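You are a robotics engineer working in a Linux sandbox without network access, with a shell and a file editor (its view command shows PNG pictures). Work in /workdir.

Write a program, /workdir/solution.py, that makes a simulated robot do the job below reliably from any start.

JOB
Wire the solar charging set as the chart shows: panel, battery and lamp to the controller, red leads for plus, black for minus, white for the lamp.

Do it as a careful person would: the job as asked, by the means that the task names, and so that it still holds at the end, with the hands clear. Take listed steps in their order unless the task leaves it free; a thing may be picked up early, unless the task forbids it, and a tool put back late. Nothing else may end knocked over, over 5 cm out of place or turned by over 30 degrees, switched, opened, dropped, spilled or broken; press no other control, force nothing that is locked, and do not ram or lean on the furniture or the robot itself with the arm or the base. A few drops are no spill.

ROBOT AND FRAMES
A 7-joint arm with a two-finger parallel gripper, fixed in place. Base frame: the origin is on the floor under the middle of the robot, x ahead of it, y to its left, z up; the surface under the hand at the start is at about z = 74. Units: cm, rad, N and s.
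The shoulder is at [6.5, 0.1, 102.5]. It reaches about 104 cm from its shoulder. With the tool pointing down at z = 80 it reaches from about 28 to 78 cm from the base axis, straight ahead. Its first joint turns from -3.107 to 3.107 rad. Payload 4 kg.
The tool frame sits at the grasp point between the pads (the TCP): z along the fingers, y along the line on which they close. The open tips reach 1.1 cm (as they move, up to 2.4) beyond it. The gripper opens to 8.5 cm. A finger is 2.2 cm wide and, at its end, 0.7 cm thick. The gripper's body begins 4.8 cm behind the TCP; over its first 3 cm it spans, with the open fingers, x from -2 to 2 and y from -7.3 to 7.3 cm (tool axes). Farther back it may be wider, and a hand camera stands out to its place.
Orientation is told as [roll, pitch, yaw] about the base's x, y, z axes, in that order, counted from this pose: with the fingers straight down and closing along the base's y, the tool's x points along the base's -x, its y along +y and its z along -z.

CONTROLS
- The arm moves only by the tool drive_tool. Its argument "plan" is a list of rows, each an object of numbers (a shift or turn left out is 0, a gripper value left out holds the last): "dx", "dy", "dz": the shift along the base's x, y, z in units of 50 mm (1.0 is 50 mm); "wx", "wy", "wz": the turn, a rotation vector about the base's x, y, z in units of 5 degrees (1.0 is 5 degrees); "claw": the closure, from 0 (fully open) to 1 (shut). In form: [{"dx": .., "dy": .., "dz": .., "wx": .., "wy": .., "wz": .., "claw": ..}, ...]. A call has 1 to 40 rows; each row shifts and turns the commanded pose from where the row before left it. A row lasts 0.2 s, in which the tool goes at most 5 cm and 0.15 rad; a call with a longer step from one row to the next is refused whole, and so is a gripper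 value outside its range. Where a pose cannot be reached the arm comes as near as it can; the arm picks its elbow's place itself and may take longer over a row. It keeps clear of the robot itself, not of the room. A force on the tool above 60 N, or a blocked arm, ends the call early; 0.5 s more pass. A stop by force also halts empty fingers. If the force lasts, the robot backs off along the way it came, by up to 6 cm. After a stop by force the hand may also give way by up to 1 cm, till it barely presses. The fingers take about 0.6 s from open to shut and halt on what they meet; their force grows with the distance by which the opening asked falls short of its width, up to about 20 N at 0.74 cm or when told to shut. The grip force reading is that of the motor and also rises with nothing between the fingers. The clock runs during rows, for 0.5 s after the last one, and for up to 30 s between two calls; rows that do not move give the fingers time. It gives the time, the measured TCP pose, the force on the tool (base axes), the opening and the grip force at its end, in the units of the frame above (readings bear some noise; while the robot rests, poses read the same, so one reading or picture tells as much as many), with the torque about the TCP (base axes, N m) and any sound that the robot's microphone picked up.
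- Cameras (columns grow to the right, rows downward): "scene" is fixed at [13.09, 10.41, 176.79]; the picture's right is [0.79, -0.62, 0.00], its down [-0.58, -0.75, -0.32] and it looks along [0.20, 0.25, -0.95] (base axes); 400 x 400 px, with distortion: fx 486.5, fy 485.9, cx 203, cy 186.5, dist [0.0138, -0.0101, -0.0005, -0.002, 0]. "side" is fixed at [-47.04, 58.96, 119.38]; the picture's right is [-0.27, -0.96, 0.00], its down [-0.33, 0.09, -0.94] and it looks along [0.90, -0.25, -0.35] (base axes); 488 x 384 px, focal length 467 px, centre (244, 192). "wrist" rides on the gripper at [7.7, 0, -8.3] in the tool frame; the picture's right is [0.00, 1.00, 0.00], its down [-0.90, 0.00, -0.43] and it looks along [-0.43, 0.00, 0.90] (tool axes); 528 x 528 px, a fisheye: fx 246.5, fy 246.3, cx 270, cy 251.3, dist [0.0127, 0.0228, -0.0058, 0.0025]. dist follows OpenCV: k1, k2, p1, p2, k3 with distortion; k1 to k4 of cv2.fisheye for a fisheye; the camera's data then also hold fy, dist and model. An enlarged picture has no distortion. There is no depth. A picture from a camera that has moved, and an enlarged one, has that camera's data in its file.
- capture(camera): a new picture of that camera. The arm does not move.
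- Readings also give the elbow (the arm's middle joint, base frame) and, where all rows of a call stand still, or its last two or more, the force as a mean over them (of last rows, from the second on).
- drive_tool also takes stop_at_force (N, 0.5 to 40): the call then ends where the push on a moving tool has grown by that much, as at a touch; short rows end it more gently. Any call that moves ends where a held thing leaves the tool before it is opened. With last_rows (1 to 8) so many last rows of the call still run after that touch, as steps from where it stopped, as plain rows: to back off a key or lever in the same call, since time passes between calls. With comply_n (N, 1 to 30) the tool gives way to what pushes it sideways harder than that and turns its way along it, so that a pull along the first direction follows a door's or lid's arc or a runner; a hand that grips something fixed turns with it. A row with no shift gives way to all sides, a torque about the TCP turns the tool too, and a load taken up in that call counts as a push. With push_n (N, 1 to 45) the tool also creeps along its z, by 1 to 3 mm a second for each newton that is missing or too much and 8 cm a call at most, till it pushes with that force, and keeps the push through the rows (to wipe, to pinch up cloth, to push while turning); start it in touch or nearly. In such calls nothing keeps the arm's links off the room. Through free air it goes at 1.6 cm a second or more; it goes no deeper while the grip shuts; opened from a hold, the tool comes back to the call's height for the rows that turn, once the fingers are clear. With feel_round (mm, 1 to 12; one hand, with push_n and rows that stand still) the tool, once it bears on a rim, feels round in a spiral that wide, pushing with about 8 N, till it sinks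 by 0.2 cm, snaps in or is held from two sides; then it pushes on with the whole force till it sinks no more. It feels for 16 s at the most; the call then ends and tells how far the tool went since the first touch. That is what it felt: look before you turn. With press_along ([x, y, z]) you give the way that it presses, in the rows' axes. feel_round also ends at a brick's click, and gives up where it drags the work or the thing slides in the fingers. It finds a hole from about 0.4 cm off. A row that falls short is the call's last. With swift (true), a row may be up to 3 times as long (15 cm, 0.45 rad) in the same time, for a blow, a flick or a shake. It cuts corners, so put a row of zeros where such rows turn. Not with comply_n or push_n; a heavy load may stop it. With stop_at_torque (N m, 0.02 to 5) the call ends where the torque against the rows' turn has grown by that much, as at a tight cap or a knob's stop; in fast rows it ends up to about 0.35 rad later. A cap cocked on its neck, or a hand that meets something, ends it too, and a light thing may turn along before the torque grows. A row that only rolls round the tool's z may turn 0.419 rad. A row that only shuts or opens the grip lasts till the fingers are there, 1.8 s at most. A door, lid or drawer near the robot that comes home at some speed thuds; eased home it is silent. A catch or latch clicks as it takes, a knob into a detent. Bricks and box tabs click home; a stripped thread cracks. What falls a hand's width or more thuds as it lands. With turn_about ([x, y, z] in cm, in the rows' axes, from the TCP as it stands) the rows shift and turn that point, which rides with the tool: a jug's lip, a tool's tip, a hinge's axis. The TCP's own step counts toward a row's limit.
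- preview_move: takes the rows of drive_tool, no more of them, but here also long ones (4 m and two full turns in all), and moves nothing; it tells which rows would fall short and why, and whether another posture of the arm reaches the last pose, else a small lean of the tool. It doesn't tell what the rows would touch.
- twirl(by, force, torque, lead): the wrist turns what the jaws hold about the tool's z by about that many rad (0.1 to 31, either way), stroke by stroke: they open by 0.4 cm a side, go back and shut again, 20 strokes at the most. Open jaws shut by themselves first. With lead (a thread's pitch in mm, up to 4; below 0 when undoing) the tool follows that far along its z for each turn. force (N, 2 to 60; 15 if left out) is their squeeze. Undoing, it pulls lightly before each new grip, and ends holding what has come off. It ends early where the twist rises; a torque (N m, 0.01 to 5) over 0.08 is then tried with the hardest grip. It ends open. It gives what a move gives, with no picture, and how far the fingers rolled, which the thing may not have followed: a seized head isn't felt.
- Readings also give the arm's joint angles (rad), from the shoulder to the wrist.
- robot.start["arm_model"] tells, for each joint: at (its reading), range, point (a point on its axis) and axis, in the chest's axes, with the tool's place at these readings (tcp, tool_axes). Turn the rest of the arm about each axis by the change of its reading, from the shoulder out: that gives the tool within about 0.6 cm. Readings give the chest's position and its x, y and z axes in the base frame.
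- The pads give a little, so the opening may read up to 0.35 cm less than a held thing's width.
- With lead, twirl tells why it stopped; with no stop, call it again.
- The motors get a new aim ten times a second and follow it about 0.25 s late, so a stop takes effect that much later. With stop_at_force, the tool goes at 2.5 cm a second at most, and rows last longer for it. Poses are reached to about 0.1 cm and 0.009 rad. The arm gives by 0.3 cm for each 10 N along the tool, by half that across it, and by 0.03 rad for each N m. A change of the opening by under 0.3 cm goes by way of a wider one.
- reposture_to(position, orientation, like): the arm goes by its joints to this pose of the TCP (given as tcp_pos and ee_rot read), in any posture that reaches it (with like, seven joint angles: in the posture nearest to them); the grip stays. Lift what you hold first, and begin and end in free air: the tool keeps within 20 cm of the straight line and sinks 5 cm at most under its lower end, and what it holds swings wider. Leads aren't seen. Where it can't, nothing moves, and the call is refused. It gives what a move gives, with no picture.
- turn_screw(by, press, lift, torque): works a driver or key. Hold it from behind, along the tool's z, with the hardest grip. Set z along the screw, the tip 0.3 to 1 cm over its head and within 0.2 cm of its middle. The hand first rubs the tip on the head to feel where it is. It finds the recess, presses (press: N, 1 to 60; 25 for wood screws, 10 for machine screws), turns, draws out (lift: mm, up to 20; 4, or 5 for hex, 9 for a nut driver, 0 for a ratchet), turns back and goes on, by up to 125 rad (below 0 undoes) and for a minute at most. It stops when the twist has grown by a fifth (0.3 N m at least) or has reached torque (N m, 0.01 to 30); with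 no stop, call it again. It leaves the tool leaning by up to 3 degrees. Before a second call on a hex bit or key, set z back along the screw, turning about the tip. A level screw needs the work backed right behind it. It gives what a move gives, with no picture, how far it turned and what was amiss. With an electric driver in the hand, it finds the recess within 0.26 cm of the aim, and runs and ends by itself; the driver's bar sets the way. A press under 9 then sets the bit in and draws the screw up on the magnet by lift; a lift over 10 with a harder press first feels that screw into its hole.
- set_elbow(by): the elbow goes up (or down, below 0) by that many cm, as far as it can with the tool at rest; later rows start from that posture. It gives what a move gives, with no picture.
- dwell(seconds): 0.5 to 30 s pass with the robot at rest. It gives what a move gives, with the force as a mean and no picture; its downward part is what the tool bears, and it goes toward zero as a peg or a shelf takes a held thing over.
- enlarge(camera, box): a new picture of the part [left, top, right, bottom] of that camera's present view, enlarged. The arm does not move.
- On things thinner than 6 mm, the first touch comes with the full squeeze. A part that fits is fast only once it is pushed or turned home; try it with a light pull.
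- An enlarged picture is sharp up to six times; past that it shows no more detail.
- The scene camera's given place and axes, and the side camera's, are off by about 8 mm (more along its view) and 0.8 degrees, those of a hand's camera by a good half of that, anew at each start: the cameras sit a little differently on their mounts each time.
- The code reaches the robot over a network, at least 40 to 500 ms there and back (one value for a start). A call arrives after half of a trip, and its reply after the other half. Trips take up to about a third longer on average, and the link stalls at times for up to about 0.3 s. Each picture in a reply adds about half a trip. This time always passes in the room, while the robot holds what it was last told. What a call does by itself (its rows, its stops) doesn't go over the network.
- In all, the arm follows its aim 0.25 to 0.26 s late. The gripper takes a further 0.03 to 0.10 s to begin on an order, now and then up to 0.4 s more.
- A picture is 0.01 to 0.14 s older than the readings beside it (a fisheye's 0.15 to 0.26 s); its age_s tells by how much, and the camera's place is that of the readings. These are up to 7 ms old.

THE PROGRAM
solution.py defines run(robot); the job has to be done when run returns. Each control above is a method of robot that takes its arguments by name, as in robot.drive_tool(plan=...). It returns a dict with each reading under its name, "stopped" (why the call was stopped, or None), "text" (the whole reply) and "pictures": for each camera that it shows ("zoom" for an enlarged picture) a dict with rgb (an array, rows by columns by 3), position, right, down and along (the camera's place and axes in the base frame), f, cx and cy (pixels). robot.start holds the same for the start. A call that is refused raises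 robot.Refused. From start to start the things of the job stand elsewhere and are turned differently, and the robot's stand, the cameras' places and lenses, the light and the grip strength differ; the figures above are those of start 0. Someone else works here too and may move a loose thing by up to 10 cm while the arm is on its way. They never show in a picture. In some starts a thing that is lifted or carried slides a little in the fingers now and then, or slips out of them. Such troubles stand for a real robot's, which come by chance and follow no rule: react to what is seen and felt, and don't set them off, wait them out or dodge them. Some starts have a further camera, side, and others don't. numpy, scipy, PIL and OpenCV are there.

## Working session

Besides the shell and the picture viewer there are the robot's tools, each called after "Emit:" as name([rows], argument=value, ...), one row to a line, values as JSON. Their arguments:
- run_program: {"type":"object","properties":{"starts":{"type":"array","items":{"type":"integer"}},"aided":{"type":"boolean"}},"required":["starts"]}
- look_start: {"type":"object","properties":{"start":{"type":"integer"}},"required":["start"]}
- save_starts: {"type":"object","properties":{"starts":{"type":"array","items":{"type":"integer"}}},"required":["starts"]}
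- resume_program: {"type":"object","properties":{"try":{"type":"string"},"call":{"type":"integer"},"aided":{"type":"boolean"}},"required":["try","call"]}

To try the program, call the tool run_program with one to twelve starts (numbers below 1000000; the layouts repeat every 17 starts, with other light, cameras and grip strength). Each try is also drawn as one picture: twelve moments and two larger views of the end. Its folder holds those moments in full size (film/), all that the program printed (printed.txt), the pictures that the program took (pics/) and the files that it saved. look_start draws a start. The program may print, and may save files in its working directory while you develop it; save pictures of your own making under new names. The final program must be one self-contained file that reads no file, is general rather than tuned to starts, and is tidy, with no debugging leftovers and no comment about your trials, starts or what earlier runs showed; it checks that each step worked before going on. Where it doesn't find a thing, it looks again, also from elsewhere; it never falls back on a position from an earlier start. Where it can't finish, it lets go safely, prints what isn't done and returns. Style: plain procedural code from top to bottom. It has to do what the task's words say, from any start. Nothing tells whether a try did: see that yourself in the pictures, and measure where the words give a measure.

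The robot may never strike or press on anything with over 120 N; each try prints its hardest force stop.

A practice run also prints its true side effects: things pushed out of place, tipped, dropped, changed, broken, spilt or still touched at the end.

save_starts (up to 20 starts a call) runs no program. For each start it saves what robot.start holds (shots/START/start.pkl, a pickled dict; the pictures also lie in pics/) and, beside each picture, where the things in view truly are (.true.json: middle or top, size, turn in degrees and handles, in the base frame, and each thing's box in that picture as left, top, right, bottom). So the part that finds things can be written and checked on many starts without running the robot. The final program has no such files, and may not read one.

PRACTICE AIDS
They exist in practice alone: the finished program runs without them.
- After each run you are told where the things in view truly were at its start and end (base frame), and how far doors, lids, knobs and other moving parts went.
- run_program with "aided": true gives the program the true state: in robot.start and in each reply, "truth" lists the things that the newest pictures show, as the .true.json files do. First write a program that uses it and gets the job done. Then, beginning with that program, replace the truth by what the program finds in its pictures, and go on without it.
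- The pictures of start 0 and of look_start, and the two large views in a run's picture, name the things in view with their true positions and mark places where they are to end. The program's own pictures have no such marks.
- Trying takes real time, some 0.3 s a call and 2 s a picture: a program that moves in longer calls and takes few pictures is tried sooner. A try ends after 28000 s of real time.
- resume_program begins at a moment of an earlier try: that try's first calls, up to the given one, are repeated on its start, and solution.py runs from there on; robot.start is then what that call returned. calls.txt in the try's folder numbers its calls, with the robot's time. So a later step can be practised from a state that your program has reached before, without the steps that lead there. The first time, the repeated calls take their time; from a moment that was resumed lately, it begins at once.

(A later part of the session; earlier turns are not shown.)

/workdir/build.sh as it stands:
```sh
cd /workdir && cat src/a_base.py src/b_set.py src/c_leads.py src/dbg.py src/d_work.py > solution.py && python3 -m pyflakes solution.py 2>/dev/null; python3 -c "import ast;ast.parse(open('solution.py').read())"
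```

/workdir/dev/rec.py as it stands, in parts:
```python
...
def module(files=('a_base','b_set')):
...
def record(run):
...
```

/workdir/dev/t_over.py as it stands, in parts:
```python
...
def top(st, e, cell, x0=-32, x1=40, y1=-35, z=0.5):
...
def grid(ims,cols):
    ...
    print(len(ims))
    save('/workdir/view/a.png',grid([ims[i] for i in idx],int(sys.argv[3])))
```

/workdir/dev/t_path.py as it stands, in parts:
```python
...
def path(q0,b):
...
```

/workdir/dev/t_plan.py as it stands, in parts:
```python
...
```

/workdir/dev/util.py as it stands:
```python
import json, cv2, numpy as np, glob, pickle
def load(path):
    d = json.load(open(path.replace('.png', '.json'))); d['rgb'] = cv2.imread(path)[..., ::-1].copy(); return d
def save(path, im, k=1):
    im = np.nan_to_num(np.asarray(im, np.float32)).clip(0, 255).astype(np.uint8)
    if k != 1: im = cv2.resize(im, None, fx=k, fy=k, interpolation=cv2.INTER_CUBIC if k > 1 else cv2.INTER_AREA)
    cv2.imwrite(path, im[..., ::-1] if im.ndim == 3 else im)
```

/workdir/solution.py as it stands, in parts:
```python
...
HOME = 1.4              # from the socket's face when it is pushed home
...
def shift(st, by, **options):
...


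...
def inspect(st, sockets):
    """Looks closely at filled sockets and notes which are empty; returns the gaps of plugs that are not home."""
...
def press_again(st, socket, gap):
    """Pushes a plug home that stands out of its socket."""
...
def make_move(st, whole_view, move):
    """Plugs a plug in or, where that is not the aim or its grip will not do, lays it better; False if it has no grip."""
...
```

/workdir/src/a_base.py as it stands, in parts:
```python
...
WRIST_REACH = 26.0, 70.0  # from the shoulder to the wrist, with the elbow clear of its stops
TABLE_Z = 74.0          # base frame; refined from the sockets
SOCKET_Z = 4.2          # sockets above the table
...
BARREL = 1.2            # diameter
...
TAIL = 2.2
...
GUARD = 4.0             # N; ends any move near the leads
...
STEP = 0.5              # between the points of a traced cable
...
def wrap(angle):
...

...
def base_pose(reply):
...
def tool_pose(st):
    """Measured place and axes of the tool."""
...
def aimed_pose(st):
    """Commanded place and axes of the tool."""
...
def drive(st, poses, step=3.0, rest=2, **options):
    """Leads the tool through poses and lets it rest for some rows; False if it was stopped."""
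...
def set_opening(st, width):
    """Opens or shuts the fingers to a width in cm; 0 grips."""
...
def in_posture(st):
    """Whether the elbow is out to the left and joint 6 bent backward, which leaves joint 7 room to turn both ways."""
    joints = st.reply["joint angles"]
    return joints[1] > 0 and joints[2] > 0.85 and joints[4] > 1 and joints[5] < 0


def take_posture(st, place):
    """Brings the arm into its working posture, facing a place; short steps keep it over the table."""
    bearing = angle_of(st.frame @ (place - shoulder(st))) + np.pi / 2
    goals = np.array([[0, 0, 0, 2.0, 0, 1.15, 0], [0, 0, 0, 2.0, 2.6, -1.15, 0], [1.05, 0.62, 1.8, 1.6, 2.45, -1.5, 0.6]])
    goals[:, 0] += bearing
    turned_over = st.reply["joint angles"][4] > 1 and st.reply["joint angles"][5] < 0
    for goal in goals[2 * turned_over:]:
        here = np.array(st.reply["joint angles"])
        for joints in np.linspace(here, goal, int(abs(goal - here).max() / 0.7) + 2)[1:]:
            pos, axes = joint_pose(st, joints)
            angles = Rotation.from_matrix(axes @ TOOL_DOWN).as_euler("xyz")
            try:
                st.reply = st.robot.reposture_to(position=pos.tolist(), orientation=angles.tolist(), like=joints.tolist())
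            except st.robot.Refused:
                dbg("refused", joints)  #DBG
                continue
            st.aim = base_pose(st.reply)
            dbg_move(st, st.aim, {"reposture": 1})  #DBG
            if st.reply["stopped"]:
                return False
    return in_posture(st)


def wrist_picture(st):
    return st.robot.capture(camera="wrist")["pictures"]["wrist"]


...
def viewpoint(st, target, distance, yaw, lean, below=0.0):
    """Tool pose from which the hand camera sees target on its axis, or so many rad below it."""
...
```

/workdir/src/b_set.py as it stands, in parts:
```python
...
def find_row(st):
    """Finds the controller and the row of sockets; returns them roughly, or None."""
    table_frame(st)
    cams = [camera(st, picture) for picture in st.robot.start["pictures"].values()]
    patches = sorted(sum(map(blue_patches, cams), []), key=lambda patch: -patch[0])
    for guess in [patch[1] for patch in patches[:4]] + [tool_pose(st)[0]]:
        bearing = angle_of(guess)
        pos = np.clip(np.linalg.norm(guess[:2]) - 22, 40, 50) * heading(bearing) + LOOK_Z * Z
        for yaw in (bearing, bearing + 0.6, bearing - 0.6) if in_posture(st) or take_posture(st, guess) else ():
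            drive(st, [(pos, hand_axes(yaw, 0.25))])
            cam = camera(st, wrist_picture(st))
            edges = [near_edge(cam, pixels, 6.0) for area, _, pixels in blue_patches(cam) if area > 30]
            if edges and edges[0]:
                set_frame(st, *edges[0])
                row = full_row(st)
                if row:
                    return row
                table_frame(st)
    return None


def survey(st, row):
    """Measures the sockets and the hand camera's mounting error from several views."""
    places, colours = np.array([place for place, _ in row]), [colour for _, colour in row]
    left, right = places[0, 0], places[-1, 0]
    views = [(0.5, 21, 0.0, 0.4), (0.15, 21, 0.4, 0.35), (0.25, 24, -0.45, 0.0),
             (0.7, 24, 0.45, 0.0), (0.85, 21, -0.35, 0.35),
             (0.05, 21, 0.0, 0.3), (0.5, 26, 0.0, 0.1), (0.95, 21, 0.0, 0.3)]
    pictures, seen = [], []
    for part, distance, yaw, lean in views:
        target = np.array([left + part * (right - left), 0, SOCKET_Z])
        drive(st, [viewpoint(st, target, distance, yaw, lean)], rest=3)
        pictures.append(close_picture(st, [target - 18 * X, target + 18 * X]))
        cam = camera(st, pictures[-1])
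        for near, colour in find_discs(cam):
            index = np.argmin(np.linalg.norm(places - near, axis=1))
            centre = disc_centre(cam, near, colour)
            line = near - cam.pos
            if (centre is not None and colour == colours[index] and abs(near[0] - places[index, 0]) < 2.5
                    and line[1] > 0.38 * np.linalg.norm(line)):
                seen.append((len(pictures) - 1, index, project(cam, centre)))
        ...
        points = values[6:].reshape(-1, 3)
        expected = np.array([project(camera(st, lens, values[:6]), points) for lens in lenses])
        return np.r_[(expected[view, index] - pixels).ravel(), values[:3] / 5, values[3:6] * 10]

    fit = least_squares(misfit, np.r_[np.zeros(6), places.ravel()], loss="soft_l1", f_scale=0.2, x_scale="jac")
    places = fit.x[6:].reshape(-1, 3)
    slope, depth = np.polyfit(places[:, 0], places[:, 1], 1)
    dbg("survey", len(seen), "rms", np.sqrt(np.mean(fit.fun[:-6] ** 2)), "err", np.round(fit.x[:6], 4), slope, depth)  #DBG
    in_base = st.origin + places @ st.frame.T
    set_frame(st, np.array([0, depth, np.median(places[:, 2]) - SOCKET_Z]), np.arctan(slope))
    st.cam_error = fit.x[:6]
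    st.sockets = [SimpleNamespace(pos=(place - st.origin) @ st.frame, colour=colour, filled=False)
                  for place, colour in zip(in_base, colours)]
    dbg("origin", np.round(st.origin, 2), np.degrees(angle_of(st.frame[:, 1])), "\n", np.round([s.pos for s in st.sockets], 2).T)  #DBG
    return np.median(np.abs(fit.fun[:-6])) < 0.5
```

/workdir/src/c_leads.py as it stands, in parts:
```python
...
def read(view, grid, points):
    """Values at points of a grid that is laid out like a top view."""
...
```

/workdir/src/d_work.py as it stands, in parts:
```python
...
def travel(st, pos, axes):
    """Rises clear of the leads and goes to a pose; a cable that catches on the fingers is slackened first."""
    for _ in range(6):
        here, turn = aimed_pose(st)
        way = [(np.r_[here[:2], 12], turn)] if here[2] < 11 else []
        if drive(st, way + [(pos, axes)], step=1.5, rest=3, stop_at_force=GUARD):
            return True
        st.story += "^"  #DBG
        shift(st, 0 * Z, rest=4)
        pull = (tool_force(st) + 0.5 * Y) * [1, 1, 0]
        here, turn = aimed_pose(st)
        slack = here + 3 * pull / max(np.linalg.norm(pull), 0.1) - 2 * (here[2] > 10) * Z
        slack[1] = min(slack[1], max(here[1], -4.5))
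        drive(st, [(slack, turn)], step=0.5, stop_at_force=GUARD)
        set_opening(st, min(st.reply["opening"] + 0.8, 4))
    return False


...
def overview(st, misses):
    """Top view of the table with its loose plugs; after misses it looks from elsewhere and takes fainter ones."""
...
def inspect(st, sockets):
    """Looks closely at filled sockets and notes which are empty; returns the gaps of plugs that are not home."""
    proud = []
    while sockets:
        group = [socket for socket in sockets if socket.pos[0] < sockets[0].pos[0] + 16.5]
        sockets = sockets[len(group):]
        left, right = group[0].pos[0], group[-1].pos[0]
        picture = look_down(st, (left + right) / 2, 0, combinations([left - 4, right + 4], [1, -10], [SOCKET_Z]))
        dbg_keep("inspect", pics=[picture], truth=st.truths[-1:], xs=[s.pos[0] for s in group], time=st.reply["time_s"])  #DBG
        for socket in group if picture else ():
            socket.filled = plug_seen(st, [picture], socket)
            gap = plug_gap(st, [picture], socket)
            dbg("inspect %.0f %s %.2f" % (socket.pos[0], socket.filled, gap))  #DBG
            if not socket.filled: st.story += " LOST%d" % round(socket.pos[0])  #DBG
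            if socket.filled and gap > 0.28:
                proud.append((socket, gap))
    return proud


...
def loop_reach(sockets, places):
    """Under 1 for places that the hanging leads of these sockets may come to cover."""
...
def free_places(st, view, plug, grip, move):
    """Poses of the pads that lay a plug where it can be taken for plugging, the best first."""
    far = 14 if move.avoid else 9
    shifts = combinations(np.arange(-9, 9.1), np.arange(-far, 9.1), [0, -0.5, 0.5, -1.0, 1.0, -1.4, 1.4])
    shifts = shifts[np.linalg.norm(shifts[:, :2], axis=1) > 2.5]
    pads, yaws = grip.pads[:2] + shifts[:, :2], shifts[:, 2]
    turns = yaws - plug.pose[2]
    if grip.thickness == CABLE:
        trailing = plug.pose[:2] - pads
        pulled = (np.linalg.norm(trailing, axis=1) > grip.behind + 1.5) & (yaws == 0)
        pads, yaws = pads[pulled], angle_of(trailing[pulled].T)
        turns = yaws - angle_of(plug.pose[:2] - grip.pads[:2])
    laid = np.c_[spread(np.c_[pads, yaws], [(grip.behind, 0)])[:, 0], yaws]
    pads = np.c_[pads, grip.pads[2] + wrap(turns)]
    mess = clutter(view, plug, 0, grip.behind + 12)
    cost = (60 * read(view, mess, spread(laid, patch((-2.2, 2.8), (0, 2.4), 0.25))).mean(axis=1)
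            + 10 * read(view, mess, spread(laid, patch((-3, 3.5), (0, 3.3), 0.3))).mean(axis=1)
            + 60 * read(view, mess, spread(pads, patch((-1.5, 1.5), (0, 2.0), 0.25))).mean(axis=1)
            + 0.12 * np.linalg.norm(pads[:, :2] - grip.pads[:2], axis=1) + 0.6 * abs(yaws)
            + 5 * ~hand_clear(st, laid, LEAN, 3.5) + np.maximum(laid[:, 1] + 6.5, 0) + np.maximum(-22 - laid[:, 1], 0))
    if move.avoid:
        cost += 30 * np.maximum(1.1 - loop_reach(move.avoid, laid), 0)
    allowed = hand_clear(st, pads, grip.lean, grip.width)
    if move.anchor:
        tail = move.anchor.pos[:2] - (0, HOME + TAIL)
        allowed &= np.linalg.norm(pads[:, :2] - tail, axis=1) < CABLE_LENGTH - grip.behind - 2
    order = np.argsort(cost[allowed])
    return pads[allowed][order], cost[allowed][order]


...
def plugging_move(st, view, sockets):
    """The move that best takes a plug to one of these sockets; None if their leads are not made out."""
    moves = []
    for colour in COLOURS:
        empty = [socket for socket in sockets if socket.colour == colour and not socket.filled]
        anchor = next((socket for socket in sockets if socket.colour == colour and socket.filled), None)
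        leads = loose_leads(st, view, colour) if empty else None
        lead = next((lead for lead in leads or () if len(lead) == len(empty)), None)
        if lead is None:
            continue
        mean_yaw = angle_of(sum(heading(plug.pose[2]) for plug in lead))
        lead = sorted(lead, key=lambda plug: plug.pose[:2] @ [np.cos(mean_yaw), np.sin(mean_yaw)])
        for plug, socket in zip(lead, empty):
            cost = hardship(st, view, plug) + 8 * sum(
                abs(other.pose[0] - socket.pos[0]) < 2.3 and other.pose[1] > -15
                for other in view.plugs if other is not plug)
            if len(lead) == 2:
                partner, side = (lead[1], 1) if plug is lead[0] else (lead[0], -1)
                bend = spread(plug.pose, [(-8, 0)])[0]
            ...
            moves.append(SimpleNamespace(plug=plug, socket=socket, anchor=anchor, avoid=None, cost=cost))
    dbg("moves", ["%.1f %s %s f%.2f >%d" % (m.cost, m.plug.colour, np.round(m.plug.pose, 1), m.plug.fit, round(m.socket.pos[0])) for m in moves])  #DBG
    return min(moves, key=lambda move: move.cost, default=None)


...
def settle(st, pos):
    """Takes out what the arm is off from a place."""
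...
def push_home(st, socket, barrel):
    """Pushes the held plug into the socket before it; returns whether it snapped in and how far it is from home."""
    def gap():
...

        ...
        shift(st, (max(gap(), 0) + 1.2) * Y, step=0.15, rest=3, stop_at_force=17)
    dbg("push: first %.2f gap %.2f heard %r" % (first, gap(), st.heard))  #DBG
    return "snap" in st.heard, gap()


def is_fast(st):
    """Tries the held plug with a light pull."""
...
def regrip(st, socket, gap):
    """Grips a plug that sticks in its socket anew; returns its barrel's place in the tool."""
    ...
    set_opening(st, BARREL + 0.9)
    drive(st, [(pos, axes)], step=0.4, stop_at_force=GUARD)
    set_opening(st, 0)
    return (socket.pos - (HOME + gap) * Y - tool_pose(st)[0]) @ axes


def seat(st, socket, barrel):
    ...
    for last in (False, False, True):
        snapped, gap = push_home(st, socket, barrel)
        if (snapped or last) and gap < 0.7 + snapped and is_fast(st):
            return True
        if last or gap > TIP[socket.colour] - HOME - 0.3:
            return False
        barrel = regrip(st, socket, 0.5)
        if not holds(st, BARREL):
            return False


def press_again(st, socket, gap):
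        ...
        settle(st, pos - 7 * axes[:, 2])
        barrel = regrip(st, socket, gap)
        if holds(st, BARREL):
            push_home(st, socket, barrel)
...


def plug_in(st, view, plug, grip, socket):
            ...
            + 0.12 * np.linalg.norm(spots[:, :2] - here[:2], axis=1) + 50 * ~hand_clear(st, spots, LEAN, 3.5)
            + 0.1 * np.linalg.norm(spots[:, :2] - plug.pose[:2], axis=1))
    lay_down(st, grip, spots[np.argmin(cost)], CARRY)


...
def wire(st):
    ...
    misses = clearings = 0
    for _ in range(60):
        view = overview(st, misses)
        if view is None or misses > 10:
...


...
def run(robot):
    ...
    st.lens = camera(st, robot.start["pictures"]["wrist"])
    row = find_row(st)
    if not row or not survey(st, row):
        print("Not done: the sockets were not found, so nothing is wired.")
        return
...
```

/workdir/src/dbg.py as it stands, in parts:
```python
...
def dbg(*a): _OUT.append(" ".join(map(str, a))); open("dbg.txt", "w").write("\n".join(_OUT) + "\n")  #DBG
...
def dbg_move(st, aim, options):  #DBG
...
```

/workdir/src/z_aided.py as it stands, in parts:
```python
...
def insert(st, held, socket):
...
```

```bash
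cd /workdir && for s in 102 114 117; do grep -B2 -A3 refused runs/019_start$s/dbg.txt | sed 's/err.*\[\] / /' | cut -c1-150; echo; done; sed -n 44,69p src/z_flip.py | cut -c1-200; ls runs | head -30 | tr '\n' ' '; grep -h "^elbow" runs/*/dbg.txt | head -6 | cut -c1-330
```

```text
  t=21 [19.69 34.55 27.6 ] yaw -49  [1.2, 0.2, 0.5, 1.9, 2.6, -1.3, 0.2]
  t=24 [27.52 34.5  27.25] yaw -49  [1.6, 0.4, 1.1, 1.7, 2.5, -1.4, 0.4]
refused [ 2.01693916  0.62        1.8         1.6         2.45       -1.5         0.6       ]
  t=27 [27.12 33.26 35.2 ] yaw -39  [2.2, 0.7, 2.1, 1.7, 2.4, -1.6, 0.8]
  t=29 [  2.93 -11.21  21.49] yaw 0  [1.9, 0.9, 1.7, 1.9, 2.0, -1.3, 0.8]
row [([-20.7, 0.0, 4.2], 'red'), ([-16.9, 0.0, 4.2], 'black'), ([-8.1, 0.0, 4.2], 'red'), ([-4.4, 0.0, 4.2], 'black'), ([0.0, 0.0, 4.2], 'red'), ([3.8

  t=27 [26.28 33.07 26.09] yaw -53  [1.2, 0.3, 0.7, 1.8, 2.5, -1.3, 0.3]
  t=30 [31.59 32.59 27.43] yaw -52  [1.6, 0.4, 1.2, 1.7, 2.5, -1.4, 0.4]
refused [ 1.9511434  0.62       1.8        1.6        2.45      -1.5        0.6      ]
  t=33 [32.08 35.13 34.9 ] yaw -43  [2.0, 0.7, 1.9, 1.6, 2.4, -1.5, 0.7]
  t=36 [  3.05 -11.14  21.37] yaw 0  [1.7, 0.8, 1.5, 1.8, 2.1, -1.2, 0.8]
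row [([-19.1, 0.0, 4.2], 'red'), ([-15.6, 0.0, 4.2], 'black'), ([-7.5, 0.0, 4.2], 'red'), ([-4.0, 0.0, 4.2], 'black'), ([0.1, 0.0, 4.2], 'red'), ([3.6

  t=24 [22.75 33.1  27.53] yaw -54  [1.0, 0.2, 0.4, 1.9, 2.6, -1.3, 0.2]
  t=27 [30.59 32.36 26.52] yaw -54  [1.5, 0.4, 1.1, 1.7, 2.5, -1.4, 0.4]
refused [ 1.93233018  0.62        1.8         1.6         2.45       -1.5         0.6       ]
  t=30 [28.77 30.06 35.07] yaw -44  [2.2, 0.7, 2.1, 1.8, 2.4, -1.5, 0.8]
  t=32 [  3.1  -11.34  21.32] yaw 0  [1.8, 0.8, 1.7, 2.0, 2.1, -1.2, 0.9]
row [([-19.7, 0.0, 4.2], 'red'), ([-16.1, 0.0, 4.2], 'black'), ([-7.8, 0.0, 4.2], 'red'), ([-4.2, 0.0, 4.2], 'black'), ([0.0, 0.0, 4.2], 'red'), ([3.6

    st.origin, st.frame = np.array([55.57, 1.11, 74]), Rotation.from_rotvec(-np.pi / 2 * Z).as_matrix()
    def go(x, y, z, yaw, lean):
        drive(st, [(np.array([x, y, z], float), hand_axes(yaw, lean))], step=1.0)
        p, a = base_pose(st.reply)
        w = p - 31 * a[:, 2]
        dbg((x, y, z, yaw, lean), "w %.1f" % np.hypot(w[0] - 6, w[1]), np.round(st.reply["joint angles"], 2), "el", st.reply["elbow"], "err %.1f" % np.linalg.norm(tool_pose(st)[0] - [x, y, z]), st.rep
    def elbow(by):
        st.reply = robot.set_elbow(by=by)
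        dbg("elbow", by, "t=%.1f" % st.reply["time_s"], np.round(st.reply["joint angles"], 2), st.reply["elbow"], st.reply["text"][:150].replace("\n", "|"))
    if robot.start["tcp_pos"][1] < 0:
        go(4, -11, 32, 0, -0.15); go(4, -11, 13, 0, 0.26); go(4, -11, 6, 0, 0.26)
        elbow(-10)
        for y in (-12, -13, -14, -15, -16, -17): go(2, y, 6, 0, 0.26)
        elbow(-10)
        for y in (-17, -18, -15, -10, -7): go(2, y, 6, 0, 0.26)
        for y in (-10, -14, -18, -20, -22, -24, -18): go(2, y, 6, 0, 0.0)
        elbow(-10)
        for y in (-20, -22, -24, -18): go(2, y, 6, 0, 0.0)
        go(4, -11, 32, 0, -0.15)
    else:
        go(4, -11, 32, 0, -0.15); go(4, -11, 13, 0, 0.26); go(4, -11, 6, 0, 0.26)
        for y in (-12, -13, -14, -15, -16): go(2, y, 6, 0, 0.26)
        for x in (-4, -10, -16, -22, -16, -10, -4, 2, 8, 14, 20, 14, 8, 2): go(x, -12, 6, 0, 0.26)
        for yaw in (0.5, 1.0, 1.5, 0.5, -0.5, -1.0, -1.5, -0.5, 0): go(2, -12, 6, yaw, 0.26)
        for yaw in (0.5, 1.0, 1.5, 1.9, 0.5, -0.5, -1.0, -1.5, -1.9, -0.5, 0): go(2, -20, 6, yaw, 0.0)
        go(4, -11, 32, 0, -0.15)
002_start0 003_start0 004_start0 005_start0 006_start0 007_start0 007_start1 007_start2 007_start3 007_start4 007_start5 007_start6 007_start7 007_start8 008_start5 008_start8 009_start0 009_start1 009_start2 009_start3 009_start4 009_start6 009_start7 009_start9 010_start0 010_start3 011_start0 011_start1 011_start2 011_start3 elbow -10 t=38.2 [ 0.77  0.95  1.38  2.32  1.64 -1.    1.56] [31.92, 22.97, 126.45] time_s: 38.2|tcp_pos: [44.67, -2.89, 79.92]|ee_rot: [0.0, -0.262, 0.007]|contact_force: [-0.2, -0.1, -0.5]|wrist_torque: [0.0, 0.04, -0.02]|opening: 8
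elbow -10 t=47.8 [ 0.89  1.18  1.71  2.52  1.64 -1.36  1.68] [31.66, 29.44, 117.62] time_s: 47.8|tcp_pos: [38.58, -0.81, 80.04]|ee_rot: [0.0, -0.262, 0.007]|contact_force: [-0.3, 0.5, 1.0]|wrist_torque: [-0.01, 0.01, 0.0]|opening: 8.5
elbow -10 t=72.0 [ 0.84  0.92  1.38  2.29  2.   -1.03  1.27] [29.11, 24.38, 127.24] time_s: 72.0|tcp_pos: [37.63, -0.86, 80.07]|ee_rot: [0.0, -0.005, 0.007]|contact_force: [-0.2, 0.0, 0.0]|wrist_torque: [0.04, 0.01, 0.0]|opening: 8.5|
```

```bash
cd /workdir && cp solution.py dev/solution_v019.py && cat > dev/t_first.py <<'E'
from t_over import *
runs=sys.argv[1:]
ims=[]
for r in runs:
    st,L=record(r)
    O=[e for e in L if e['kind']=='over']
    e=O[0]; im=top(st,e,0.2,-30,38)
    cv2.putText(im,r[9:]+' L%d'%(int(r[9:])%17),(3,im.shape[0]-5),0,0.5,(255,255,0),1); ims.append(im)
save('/workdir/view/a.png',grid(ims,4))
E
cd dev; ls -d ../runs/01[4-9]*/log.pkl | cut -d/ -f3 | tr '\n' ' '; grep -A3 "^origin" ../runs/019*/dbg.txt | grep -v "origin\|--" | awk 'NR%3!=1' | cut -d- -f2- | tr -d '[]' | awk '{m=0;n=0;for(i=1;i<=NF;i++){v=$i+0; if(v>3)v-=4.2; if(v<0)v=-v; if(v>m)m=v}; printf "%.2f ", m}'
```

```text
014_start1 016_start0 016_start10 016_start12 016_start13 016_start14 016_start15 016_start16 016_start2 016_start5 016_start6 016_start8 016_start9 019_start102 019_start103 019_start105 019_start106 019_start108 019_start109 019_start110 019_start113 019_start114 019_start117 019_start125 019_start127 0.05 0.08 0.03 0.05 0.05 0.04 0.05 0.12 0.05 0.05 0.05 0.05 0.04 0.07 583.66 2553.57 0.02 0.03 0.06 0.07 0.03 0.04 0.05 0.07 
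```

```bash
cd /workdir/dev && python3 t_first.py 019_start102 019_start103 016_start2 019_start105 019_start106 016_start5 019_start108 019_start109 019_start110 016_start9 016_start10 019_start114 016_start13 016_start14 019_start117 016_start16
```

```text
(no output)
```

View /workdir/view/a.png

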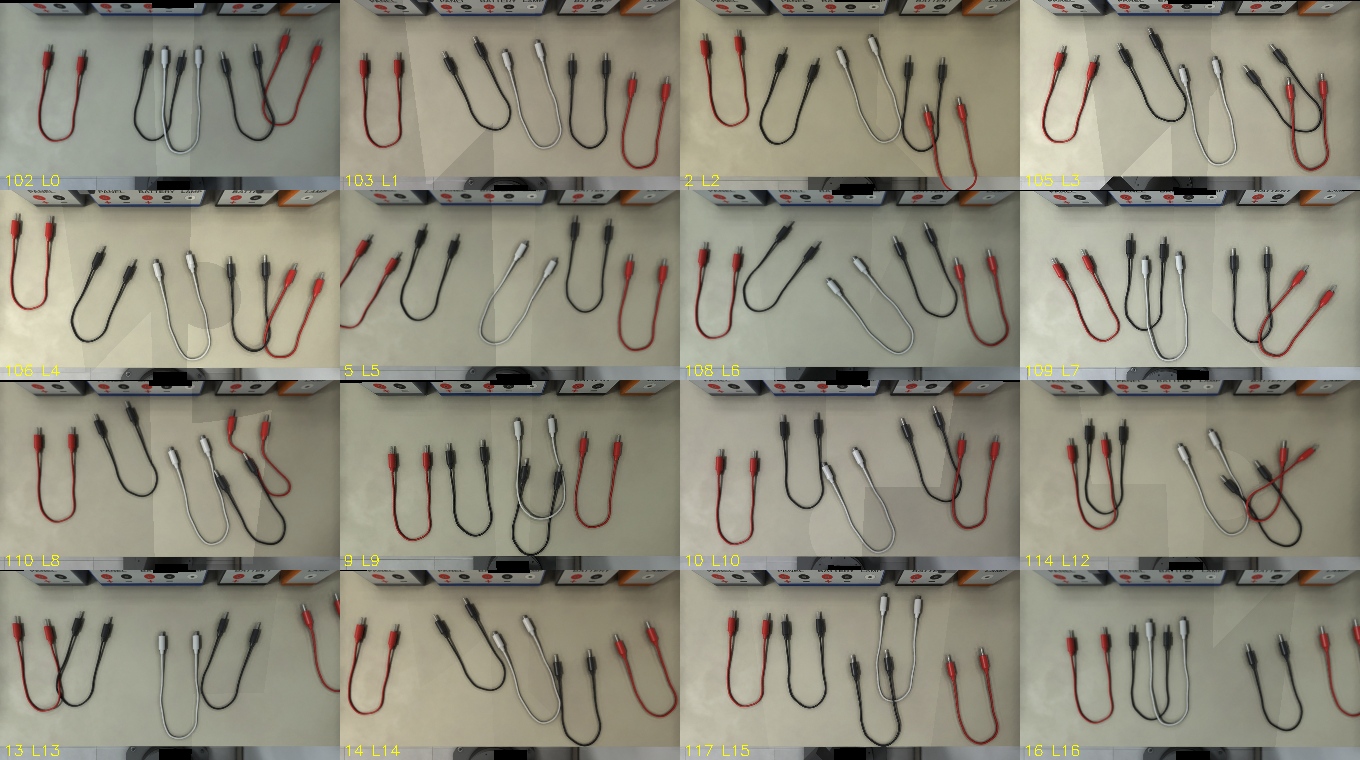

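```bash
cd /workdir && n=$(grep -n "push: first 1.35" runs/019_start110/dbg.txt | cut -d: -f1); sed -n "$((n-5)),$((n+18))p" runs/019_start110/dbg.txt | sed 's/stop_at_force/saf/; s/ \[\] \[.*//' | cut -c1-150; grep "^inspect" runs/019_start110/dbg.txt | tr '\n' ';'; python3 - <<'E'
import sys; sys.path.insert(0,'/workdir/dev')
from rec import *
st,L=record('019_start110')
e=[e for e in L if e['kind']=='inspect'][-1]
print(e.keys(), e['xs'])
S=module()
from t_over import top
ims=[top(st,e,0.03,10,26,-9,4.2)]
save('/workdir/view/a.png',ims[0])
E
ls runs/019_start110; ls runs/019_start110/pics | tail -3
```

```text
  t=1636 [15.96 -5.1   7.18] yaw 0 err [ 0.02  0.02 -0.01] F [-1.1 -0.2 -1.3] 1.19 {'saf': 4.0} 
  t=1638 [15.98 -4.56  6.36] yaw 0 err [0.04 0.06 0.04] F [ 0.1  0.1 -0.3] 1.19 {'saf': 4.0} 
  t=1640 [15.99 -3.48  6.31] yaw 0 err [ 0.05 -1.59 -0.01] F [-0.7 -1.  -0.9] 1.19 {'saf': 6} stopped in row 9: FORCE a
  t=1646 [15.92 -2.96  6.77] yaw 0 err [0. 0. 0.] F [-0.3 -7.7  1.5] 1.19 feel stopped in row 3: it sank and bears again, or is held from t ['the tool
  t=1648 [15.93 -2.91  6.81] yaw 0 err [ 0.01 -2.05  0.04] F [ 0.8 -1.7 -1.6] 1.19 {'saf': 17} stopped in row 8: FORCE a
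push: first 1.35 gap 0.87 heard ''
  t=1650 [16.01 -2.85  6.83] yaw 0 err [0.08 0.06 0.02] F [-0.1 -0.3 -0.4] 2.12 {'claw': 0.7529411764705882} 
  t=1651 [15.97 -2.64  6.03] yaw 0 err [ 0.03  0.07 -0.03] F [-0.1 -0.   0.2] 2.12 {'saf': 4.0} 
  t=1653 [15.92 -2.63  6.04] yaw 0 err [-0.02  0.08 -0.02] F [-0.9 -0.2  0.1] 1.22 {'claw': 1.0} 
  t=1654 [15.93 -2.08  6.06] yaw 0 err [-0.01 -0.16  0.  ] F [-2.9 -4.9  1.9] 1.22 {'saf': 6} 
  t=1658 [15.91 -1.63  6.07] yaw 0 err [-0.03 -0.91  0.01] F [ -4.1 -17.9   7.8] 1.22 {'saf': 17} 
push: first -0.05 gap -0.48 heard ''
  t=1659 [15.91 -1.63  6.09] yaw 0 err [-0.03 -0.91  0.03] F [-0.3 -0.2  0.2] 2.13 {'claw': 0.7529411764705882} 
  t=1661 [16.05 -1.63  5.99] yaw 0 err [ 0.11  1.08 -0.07] F [ 0.4 -1.2 -0.3] 2.13 {'saf': 4.0} stopped in row 2: FORCE a
  t=1662 [15.89 -1.67  5.91] yaw 0 err [-0.16 -0.04 -0.08] F [-0.8 -0.9  0. ] 1.26 {'claw': 1.0} 
  t=1664 [15.89 -1.65  5.93] yaw 0 err [-0.16 -0.81 -0.06] F [-0.4 -2.1  0.2] 1.26 {'saf': 6} stopped in row 3: FORCE a
  t=1666 [15.89 -1.65  5.94] yaw 0 err [-0.   -1.68  0.01] F [-2.8 -3.   0.4] 1.26 {'saf': 17} stopped in row 8: FORCE a
push: first 0.48 gap 0.48 heard ''
  t=1668 [15.88 -1.66  5.92] yaw 0 err [-0.01  0.69 -0.02] F [-0.8  0.1  0.5] 1.26 {'saf': 3} stopped in row 4: FORCE a
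pull: moved 0.01
  t=1669 [15.97 -1.63  5.99] yaw 0 err [0.09 0.03 0.07] F [-0.1 -0.1 -0.1] 2.41 {'claw': 0.7176470588235294} 
  t=1671 [15.99 -2.39  8.43] yaw 0 err [ 0.11 -0.08  0.1 ] F [0.1 0.4 0.3] 2.41 {'saf': 4.0} 
  t=1684 [  3.88 -11.36  32.77] yaw 0 err [-0.02 -0.11  0.04] F [-0.2 -0.1 -0.2] 2.41 {'saf': 4.0} 
moves ['31.4 white [ -6.8 -18.6   1.2] f1.34 >8', '24.0 white [ -2.4 -13.7   0.1] f1.32 >29']
inspect 20 True 0.06;inspect 20 True 0.06;inspect -20 True -0.02;inspect -16 True 0.02;inspect -8 True -0.02;inspect -4 True 0.02;inspect -0 True -0.02;inspect 3 True 0.02;inspect 8 True -0.06;inspect 16 True 0.26;inspect 20 True 0.02;inspect 29 True -0.10;dict_keys(['kind', 'pics', 'truth', 'xs', 'time']) [np.float64(19.54133730435953), np.float64(28.944514154160323)]
calls.txt
dbg.txt
film
film.png
log.pkl
pics
printed.txt
solution.py
665_zoom.png
667_zoom.json
667_zoom.png
```

View /workdir/view/a.png

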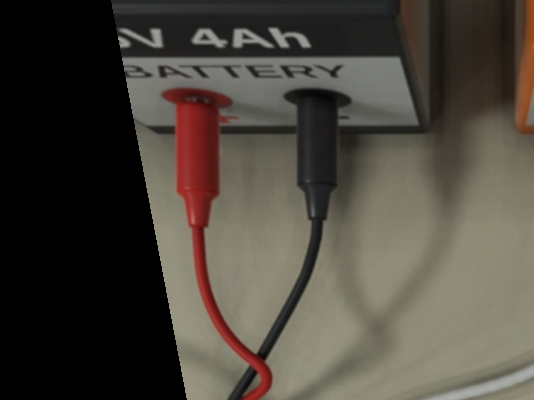

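```bash
cd /workdir && python3 - <<'E'
import re,glob,numpy as np
real=[];fake=[];after=[];gaps=[]
for f in sorted(glob.glob('runs/01[69]*/dbg.txt')):
    L=open(f).read().split('\n')
    for i,l in enumerate(L):
        if l.startswith('pull:'):
            p=L[i-1]; F=[float(v) for v in re.search(r'F \[(.*?)\]',p).group(1).split()]
            (real if 'FORCE' in p else fake).append((float(l.split()[-1]),F[1]))
            if 'FORCE' not in p:
                after.append([[float(v) for v in re.search(r'err \[(.*?)\]',L[k]).group(1).split()][1] for k in (i-1,i+1,i+2)])
        if l.startswith('inspect') and 'True' in l: gaps.append(float(l.split()[-1]))
real,fake,after=map(np.array,(real,fake,after))
print(len(real),real.min(0),real.max(0)); print(len(fake),fake.min(0),fake.max(0)); print(after[::25]); print(len(gaps),np.sort(gaps)[[0,1,2,-6,-5,-4,-3,-2,-1]])
E
grep -l " P[-0-9]" runs/*/printed.txt; grep -c "heard ''" runs/01[69]*/dbg.txt | grep -v ":0"
```

```text
219 [-0.01 -2.1 ] [0.05 2.  ]
7 [ 0.01 -5.7 ] [ 0.02 -2.  ]
[[-0.36 -0.36  0.02]]
224 [-0.3  -0.22 -0.14  0.06  0.06  0.06  0.1   0.18  0.26]
runs/016_start16/dbg.txt:2
runs/019_start108/dbg.txt:2
runs/019_start110/dbg.txt:6
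```

```bash
cd /workdir && grep -E "^inspect.*True (0\.1|0\.2|-0\.[23])" runs/01[69]*/dbg.txt; for r in 016_start16 019_start108; do echo $r; grep -E "^push|^pull" runs/$r/dbg.txt | grep -B0 -A3 "heard ''" | tr '\n' ';'; echo; done; grep -B8 -A8 "^push.*heard ''" runs/019_start108/dbg.txt | sed 's/stop_at_force/saf/; s/ \[\] \[.*//' | cut -c1-150 | tail -14
```

```text
runs/016_start15/dbg.txt:inspect -0 True -0.30
runs/019_start102/dbg.txt:inspect 8 True -0.22
runs/019_start109/dbg.txt:inspect -4 True 0.10
runs/019_start109/dbg.txt:inspect 20 True 0.18
runs/019_start110/dbg.txt:inspect 16 True 0.26
016_start16
push: first 0.46 gap 0.27 heard '';push: first 0.47 gap 0.40 heard '';push: first 0.47 gap 0.08 heard 'heard: snap';pull: moved 0.03;
019_start108
push: first 0.47 gap 0.21 heard '';push: first 0.47 gap 0.06 heard 'heard: snap';pull: moved 0.02;push: first 0.45 gap -0.08 heard 'heard: snap';--;push: first 0.48 gap 0.14 heard '';push: first 0.50 gap 0.36 heard 'heard: snap';pull: moved 0.02;push: first 0.39 gap -0.18 heard 'heard: snap';
  t=782 [ 7.44 -5.41  8.06] yaw 0 err [-0.11 -0.06 -0.03] F [-0.5  0.1 -0.6] 1.25 {'saf': 4.0} 
  t=785 [ 7.63 -4.03  6.32] yaw 0 err [-0.2  -0.08 -0.03] F [ 0. -0.  0.] 1.25 {'saf': 4.0} 
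  t=786 [ 7.85 -3.97  6.44] yaw 0 err [-0.18 -0.1   0.05] F [ 0.4  0.1 -0.3] 1.25 {'saf': 4.0} 
  t=790 [ 7.78 -2.52  6.25] yaw 0 err [-0.25 -0.87 -0.14] F [ 0.2  1.5 -0.3] 1.25 {'saf': 6} stopped in row 12: FORCE 
  t=792 [ 7.77 -2.2   6.32] yaw 0 err [-0.01 -1.36  0.07] F [-0.4  2.5 -0.9] 1.25 {'saf': 17} stopped in row 10: FORCE 
push: first 0.48 gap 0.14 heard ''
  t=794 [ 7.88 -2.28  6.38] yaw 0 err [ 0.11 -0.08  0.06] F [-0.5  0.4  0.2] 2.15 {'claw': 0.7529411764705882} 
  t=796 [ 8.01 -2.81  6.12] yaw -0 err [ 0.18 -0.09  0.07] F [-0.2  0.1  0. ] 2.15 {'saf': 4.0} 
  t=797 [ 7.83 -2.84  6.11] yaw 0 err [ 0.   -0.12  0.06] F [-2.  -0.6  0.6] 1.25 {'claw': 1.0} 
  t=799 [ 7.8  -2.83  6.13] yaw 0 err [-0.03 -0.9   0.08] F [-2.  -1.6  1.6] 1.25 {'saf': 6} stopped in row 3: FORCE a
  t=802 [ 7.77 -2.69  6.13] yaw -0 err [-0.03 -1.56  0.  ] F [-1.8 -2.2  1. ] 1.25 {'saf': 17} stopped in row 9: FORCE a ['heard: snap'] [0.1, 0.8, 0.
push: first 0.50 gap 0.36 heard 'heard: snap'
  t=803 [ 7.78 -2.71  6.12] yaw 0 err [ 0.01  0.68 -0.01] F [-3.9 -0.8  0.3] 1.25 {'saf': 3} stopped in row 4: FORCE a
pull: moved 0.02
```

```bash
cd /workdir && python3 - <<'E'
import re
def sub(path, old, new):
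    s=open(path).read(); assert s.count(old)==1,(path,old,s.count(old)); open(path,'w').write(s.replace(old,new))
A,B,C,D=('src/%s.py'%n for n in ('a_base','b_set','c_leads','d_work'))
# posture
sub(A,'''TABLE_Z = 74.0 ''','''ELBOW_Z = 137.0         # base frame; with the elbow swung out to the left
TABLE_Z = 74.0 ''')
sub(A,"    return joints[1] > 0 and joints[2] > 0.85 and joints[4] > 1 and joints[5] < 0",
      "    return joints[1] > 0.3 and joints[2] > 0.85 and 1 < joints[4] < 2.9 and joints[5] < 0")
sub(A,'''            except st.robot.Refused:
                dbg("refused", joints)  #DBG
                continue
            st.aim = base_pose(st.reply)
            dbg_move(st, st.aim, {"reposture": 1})  #DBG
            if st.reply["stopped"]:
                return False
    return in_posture(st)
''','''            except st.robot.Refused:
                import sys; dbg("refused", joints, sys.exc_info()[1])  #DBG
                continue
            st.aim = base_pose(st.reply)
            dbg_move(st, st.aim, {"reposture": 1})  #DBG
            if st.reply["stopped"]:
                return False
    if st.reply["elbow"][2] > ELBOW_Z + 1.5 and st.reply["joint angles"][2] > 0.4:
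        st.reply = st.robot.set_elbow(by=ELBOW_Z - st.reply["elbow"][2])
        st.aim = base_pose(st.reply)
        dbg_move(st, st.aim, {"elbow": 1})  #DBG
    return in_posture(st)
''')
sub(B,"if in_posture(st) or take_posture(st, guess) else ():","if take_posture(st, guess) else ():")
sub(B,'''    """Measures the sockets and the hand camera's mounting error from several views."""''',
      '''    """Measures the sockets and the hand camera's mounting error from several views; False if they do not agree."""''')
sub(B,'''        drive(st, [viewpoint(st, target, distance, yaw, lean)], rest=3)
        pictures.append(''','''        pos, axes = viewpoint(st, target, distance, yaw, lean)
        drive(st, [(pos, axes)], rest=3)
        if np.linalg.norm(tool_pose(st)[0] - pos) > 3:
            continue
        pictures.append(''')
sub(B,'''    in_base = st.origin + places @ st.frame.T
''','''    astray = max(abs(places[:, 1] - slope * places[:, 0] - depth).max(), np.ptp(places[:, 2]))
    if np.median(np.abs(fit.fun[:-6])) > 0.5 or astray > 0.6 or abs(slope) > 0.2 or abs(depth) > 5:
        return False
    in_base = st.origin + places @ st.frame.T
''')
sub(B,"colour=colour, filled=False)\n","colour=colour, filled=False, snapped=False)\n")
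sub(B,"    return np.median(np.abs(fit.fun[:-6])) < 0.5\n",'''    return True


def locate(st):
    """Finds and measures the sockets, beginning anew if that fails."""
    for _ in range(3):
        row = find_row(st)
        if row and survey(st, row):
            return True
    return False
''')
sub(D,'''    row = find_row(st)
    if not row or not survey(st, row):
''','''    if not locate(st):
''')
# proud plugs
sub(D,"            if socket.filled and gap > 0.28:","            if socket.filled and gap > (0.28 if socket.snapped else 0.12):")
sub(D,'''    """Pushes the held plug into the socket before it; returns whether it snapped in and how far it is from home."""''',
      '''    """Pushes the held plug into the socket before it and notes whether it snapped in; returns its gap from home."""''')
sub(D,'''    dbg("push: first %.2f gap %.2f heard %r" % (first, gap(), st.heard))  #DBG
    return "snap" in st.heard, gap()
''','''    if not st.reply["stopped"]:
        drive(st, [(tool_pose(st)[0], aimed_pose(st)[1])], step=0.4, rest=0)
    dbg("push: first %.2f gap %.2f heard %r" % (first, gap(), st.heard))  #DBG
    socket.snapped = "snap" in st.heard
    return gap()
''')
sub(D,'''    drive(st, [(pos, axes)], step=0.4, stop_at_force=GUARD)
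    set_opening(st, 0)
''','''    drive(st, [(pos, axes)], step=0.4, stop_at_force=GUARD)
    settle(st, pos)
    set_opening(st, 0)
''')
sub(D,'''        snapped, gap = push_home(st, socket, barrel)
        if (snapped or last) and gap < 0.7 + snapped and is_fast(st):
''','''        gap = push_home(st, socket, barrel)
        if (socket.snapped or last) and gap < 0.7 + socket.snapped and is_fast(st):
''')
sub(D,"        barrel = regrip(st, socket, 0.5)\n","        barrel = regrip(st, socket, max(gap, 0.5))\n")
sub(D,"        barrel = regrip(st, socket, gap)\n","        barrel = regrip(st, socket, gap + 0.2)\n")
# laying a plug down
sub(D,'''    if move.avoid:
        cost += 30''','''    if grip.thickness == BARREL:
        # A plug that is turned springs back unless its cable is drawn out behind it.
        behind = plug.cable[:int(10 / STEP)][-1, :2] - laid[:, :2]
        drawn = behind[:, 0] * np.sin(yaws) - behind[:, 1] * np.cos(yaws)
        cost += 0.1 * wrap(turns) ** 2 * np.maximum(10 + TAIL - drawn, 0)
    if move.avoid:
        cost += 30''')
sub(D,"            + 0.1 * np.linalg.norm(spots[:, :2] - plug.pose[:2], axis=1))\n",
      "            + 0.3 * abs(np.linalg.norm(spots[:, :2] - plug.pose[:2], axis=1) - 6))\n")
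# order of the leads
sub(D,'''    dbg("moves", [''','''    for move in moves:
        # A plug under a hanging lead is hard to take, and winds round that lead if it has to leave its span.
        left, right = ends = [socket for socket in sockets if socket.colour == move.plug.colour]
        move.cost += sum(6 if left.pos[0] < other.socket.pos[0] < right.pos[0] else 25 for other in moves
                         if other.plug.colour != move.plug.colour and loop_reach(ends, other.plug.pose) < 0.95)
    dbg("moves", [''')
sub(D,"    for _ in range(60):\n","    for _ in range(100):\n")
E
sh build.sh; cat > dev/t_cmp.py <<'E'
from rec import *
import re
S=module(('a_base','b_set','c_leads','d_work'))
out=[]
S.dbg=lambda *a: out.append(a)
S.travel=lambda *a: True; S.reachable=lambda *a: True; S.inspect=lambda st,s: None; S.in_posture=lambda st: True
for run in sys.argv[1:]:
    st,L=record(run); st.story=''; st.failures=[]; st.truths=[None]*3
    story=open(f'/workdir/runs/{run}/printed.txt').read().split('\n')[0].split()
    O=[e for e in L if e['kind']=='over']; line=[]
    for i,e in enumerate(O[:14]):
        f=e['filled']
        if i>=len(story) or all(f[n] for n in (4,5,7,8)): break
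        if story[i][0]=='w': line.append(story[i]); continue
        for s,ff in zip(st.sockets,f): s.filled=ff
        it=iter(e['pics']); S.close_picture=lambda *a: next(it)
        sockets=next([st.sockets[n] for n in ns] for _,ns in S.CHART if not all(st.sockets[n].filled for n in ns))
        if sum(not s.filled for s in sockets)<2 or len({s.colour for s in sockets if not s.filled})<2: line.append(story[i]); continue
        view=S.overview(st,0); m=S.plugging_move(st,view,sockets)
        new='%s%d'%(m.plug.colour[0],round(m.socket.pos[0])) if m else '-'
        line.append(story[i] if story[i].rstrip('!')==new else '%s[>%s]'%(story[i],new))
    print(run[4:],'L%d'%(int(run[9:])%17),' '.join(line),flush=True)
E
cd dev; (python3 t_cmp.py 019_start102 019_start103 016_start2 019_start105 019_start106 016_start5 019_start108 019_start109 019_start127 > /tmp/c1 2>&1 &) ; python3 t_cmp.py 016_start9 016_start10 019_start114 016_start13 016_start14 019_start117 016_start16 2>&1 | tail -8; sleep 20; cat /tmp/c1
```

```text
start9 L9 b-4 r-20 r-8 b~ b-16 wp wph b4[>r0] r0 wpc r16[>b20] b20
start10 L10 b-5 b-17 r-21 r~c r-9 wph b19 b2 r-1 r15
start114 L12 b-17 b-5 r-8 r-20 wph wp b19 b~ch[>b3] b3 r~ r-1 r16
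start13 L13 b-16 b-4 r-8 r-20 wp wps wp b20 b4 r0 r16
start14 L14 b-4 b-16 r-8 r-20 wp wp b20 b3 r0 r16
start117 L15 r-20 b-4 b~c[>b-16] r-8 b~c b-16 wp wph b3 b20 r16 r~ r0
start16 L16 wp b-4 wph b-16 r-20 r-8 wp b20 b3 r0 r16
start102 L0 r-20! r-20 r-8 b-16 b-4 wp wpx wp wph wp b20 b4 r0! r0
start103 L1 b-4 b-16 r-8 r-20 wph wp b20 b4 r0 r16
start2 L2 b-16 b-4 r-7 r-19 wph wph b20 b4 r17 r~h r1
start105 L3 b-4 r-20 b-16 r-8 wp wp b20 b3 r16 r~ch r0
start106 L4 b-16 b-4 r-8 r~c r-20 wp wp b20 b3 r0 r16
start5 L5 b-16 b-4 r-8 r-20 wp wp b20 b4 r0 r16
start108 L6 b-16 b-4 r-8 r-20 wp b20 b4 r0 r16
start109 L7 wph r-20 r-8 b-4 - b~c b-16 wph wph b20 b4 r16! r16 r0
```

```bash
cd /workdir/dev; tail -1 /tmp/c1; sed -i 's/^S.travel=lambda \*a: True;/S.in_posture=lambda st: True; S.travel=lambda *a: True;/' t_plan.py; python3 t_plan.py 019_start127 7 21 24 26 30 40 | cut -c1-200
cd /workdir; cat > src/z_proud.py <<'E'

_push_home = push_home
def weak_push(st, socket, barrel):
    def gap():
        pos, axes = tool_pose(st)
        return socket.pos[1] - HOME - (pos + axes @ barrel)[1]
    shift(st, (gap() + 0.3) * Y, step=0.2, rest=0, stop_at_force=6)
    if 0.7 < gap() < 2.2:
        st.reply = st.robot.drive_tool(plan=[{"dx": 0.0}] * 3, push_n=6, feel_round=5, press_along=st.frame[:, 1].tolist())
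        st.aim = base_pose(st.reply)
    dbg("weak gap %.2f" % gap())
    return True
def wire(st):
    global seat
    seat = weak_push
    sockets = st.sockets[:4]
    for _ in range(6):
        if sum(s.filled for s in sockets) >= 4: break
        view = overview(st, 0)
        move = plugging_move(st, view, sockets)
        if move: make_move(st, view, move)
    for _ in range(3):
        overview(st, 0)
        proud = inspect(st, [s for s in sockets if s.filled])
        if not proud: break
        for socket, gap in proud: press_again(st, socket, gap)
    return False
E
cat src/z_proud.py >> solution.py
```

```text
start109 L7 wph r-20 r-8 b-4 - b~c b-16 wph wph b20 b4 r16! r16 r0
    moves ['20.2 red [16.3 -5.6 -0.1] f1.43 >0', '29.8 red [23.  -6.6 -0.1] f1.45 >16', '39.5 black [ 14.4 -17.5   0.5] f1.43 >3', '35.9 black [ 20.2 -14.    0.5] f1.36 >20']
    grip [16.27 -5.56 -0.13] f1.43 cost 0.0/0.0 behind 0.2 lean 0.3 w 2.4 at [16.2 -5.8 -0.1] to None
7  4.1 0.8 0.2
    moves ['8.0 red [ 11.3 -24.8   3.1] f1.34 >16']
    grip [ 11.27 -24.76   3.08] f1.34 cost 2.0/3.3 behind 0.8 lean 0.0 w 2.4 at [ 11.3 -24.   -0.1] to [  3.3 -15.   -1.7]
21  2.0 0.1 1.3
    moves ['6.1 red [ 12.8 -19.7  -2.9] f1.35 >16']
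    grip [ 12.77 -19.7   -2.93] f1.35 cost 1.5/2.5 behind 0.0 lean 0.0 w 2.4 at [ 12.8 -19.7   0.2] to [ 20.8 -21.7   1.7]
24  1.7 0.2 1.6
    moves ['6.4 red [  8.6 -21.9   2.3] f1.41 >16']
    grip [  8.59 -21.94   2.34] f1.41 cost 1.6/2.8 behind 0.0 lean 0.0 w 2.4 at [  8.6 -21.9  -0.8] to [ -0.4 -21.9  -1.7]
26  2.4 0.2 1.3
    moves ['6.1 red [ 11.2 -21.4  -2.8] f1.44 >16']
    grip [ 11.17 -21.44  -2.85] f1.44 cost 1.5/3.2 behind 0.0 lean 0.0 w 2.4 at [ 11.2 -21.4   0.3] to [ 20.2 -14.4   1.7]
30  2.3 0.2 1.8
    moves ['6.7 red [ 12.5 -21.9   2.6] f1.42 >16']
    grip [ 12.53 -21.94   2.63] f1.42 cost 1.7/2.9 behind -0.8 lean 0.0 w 2.4 at [ 12.1 -22.6  -0.5] to [  6.1 -21.6  -1.7]
40  2.3 0.1 1.3
```

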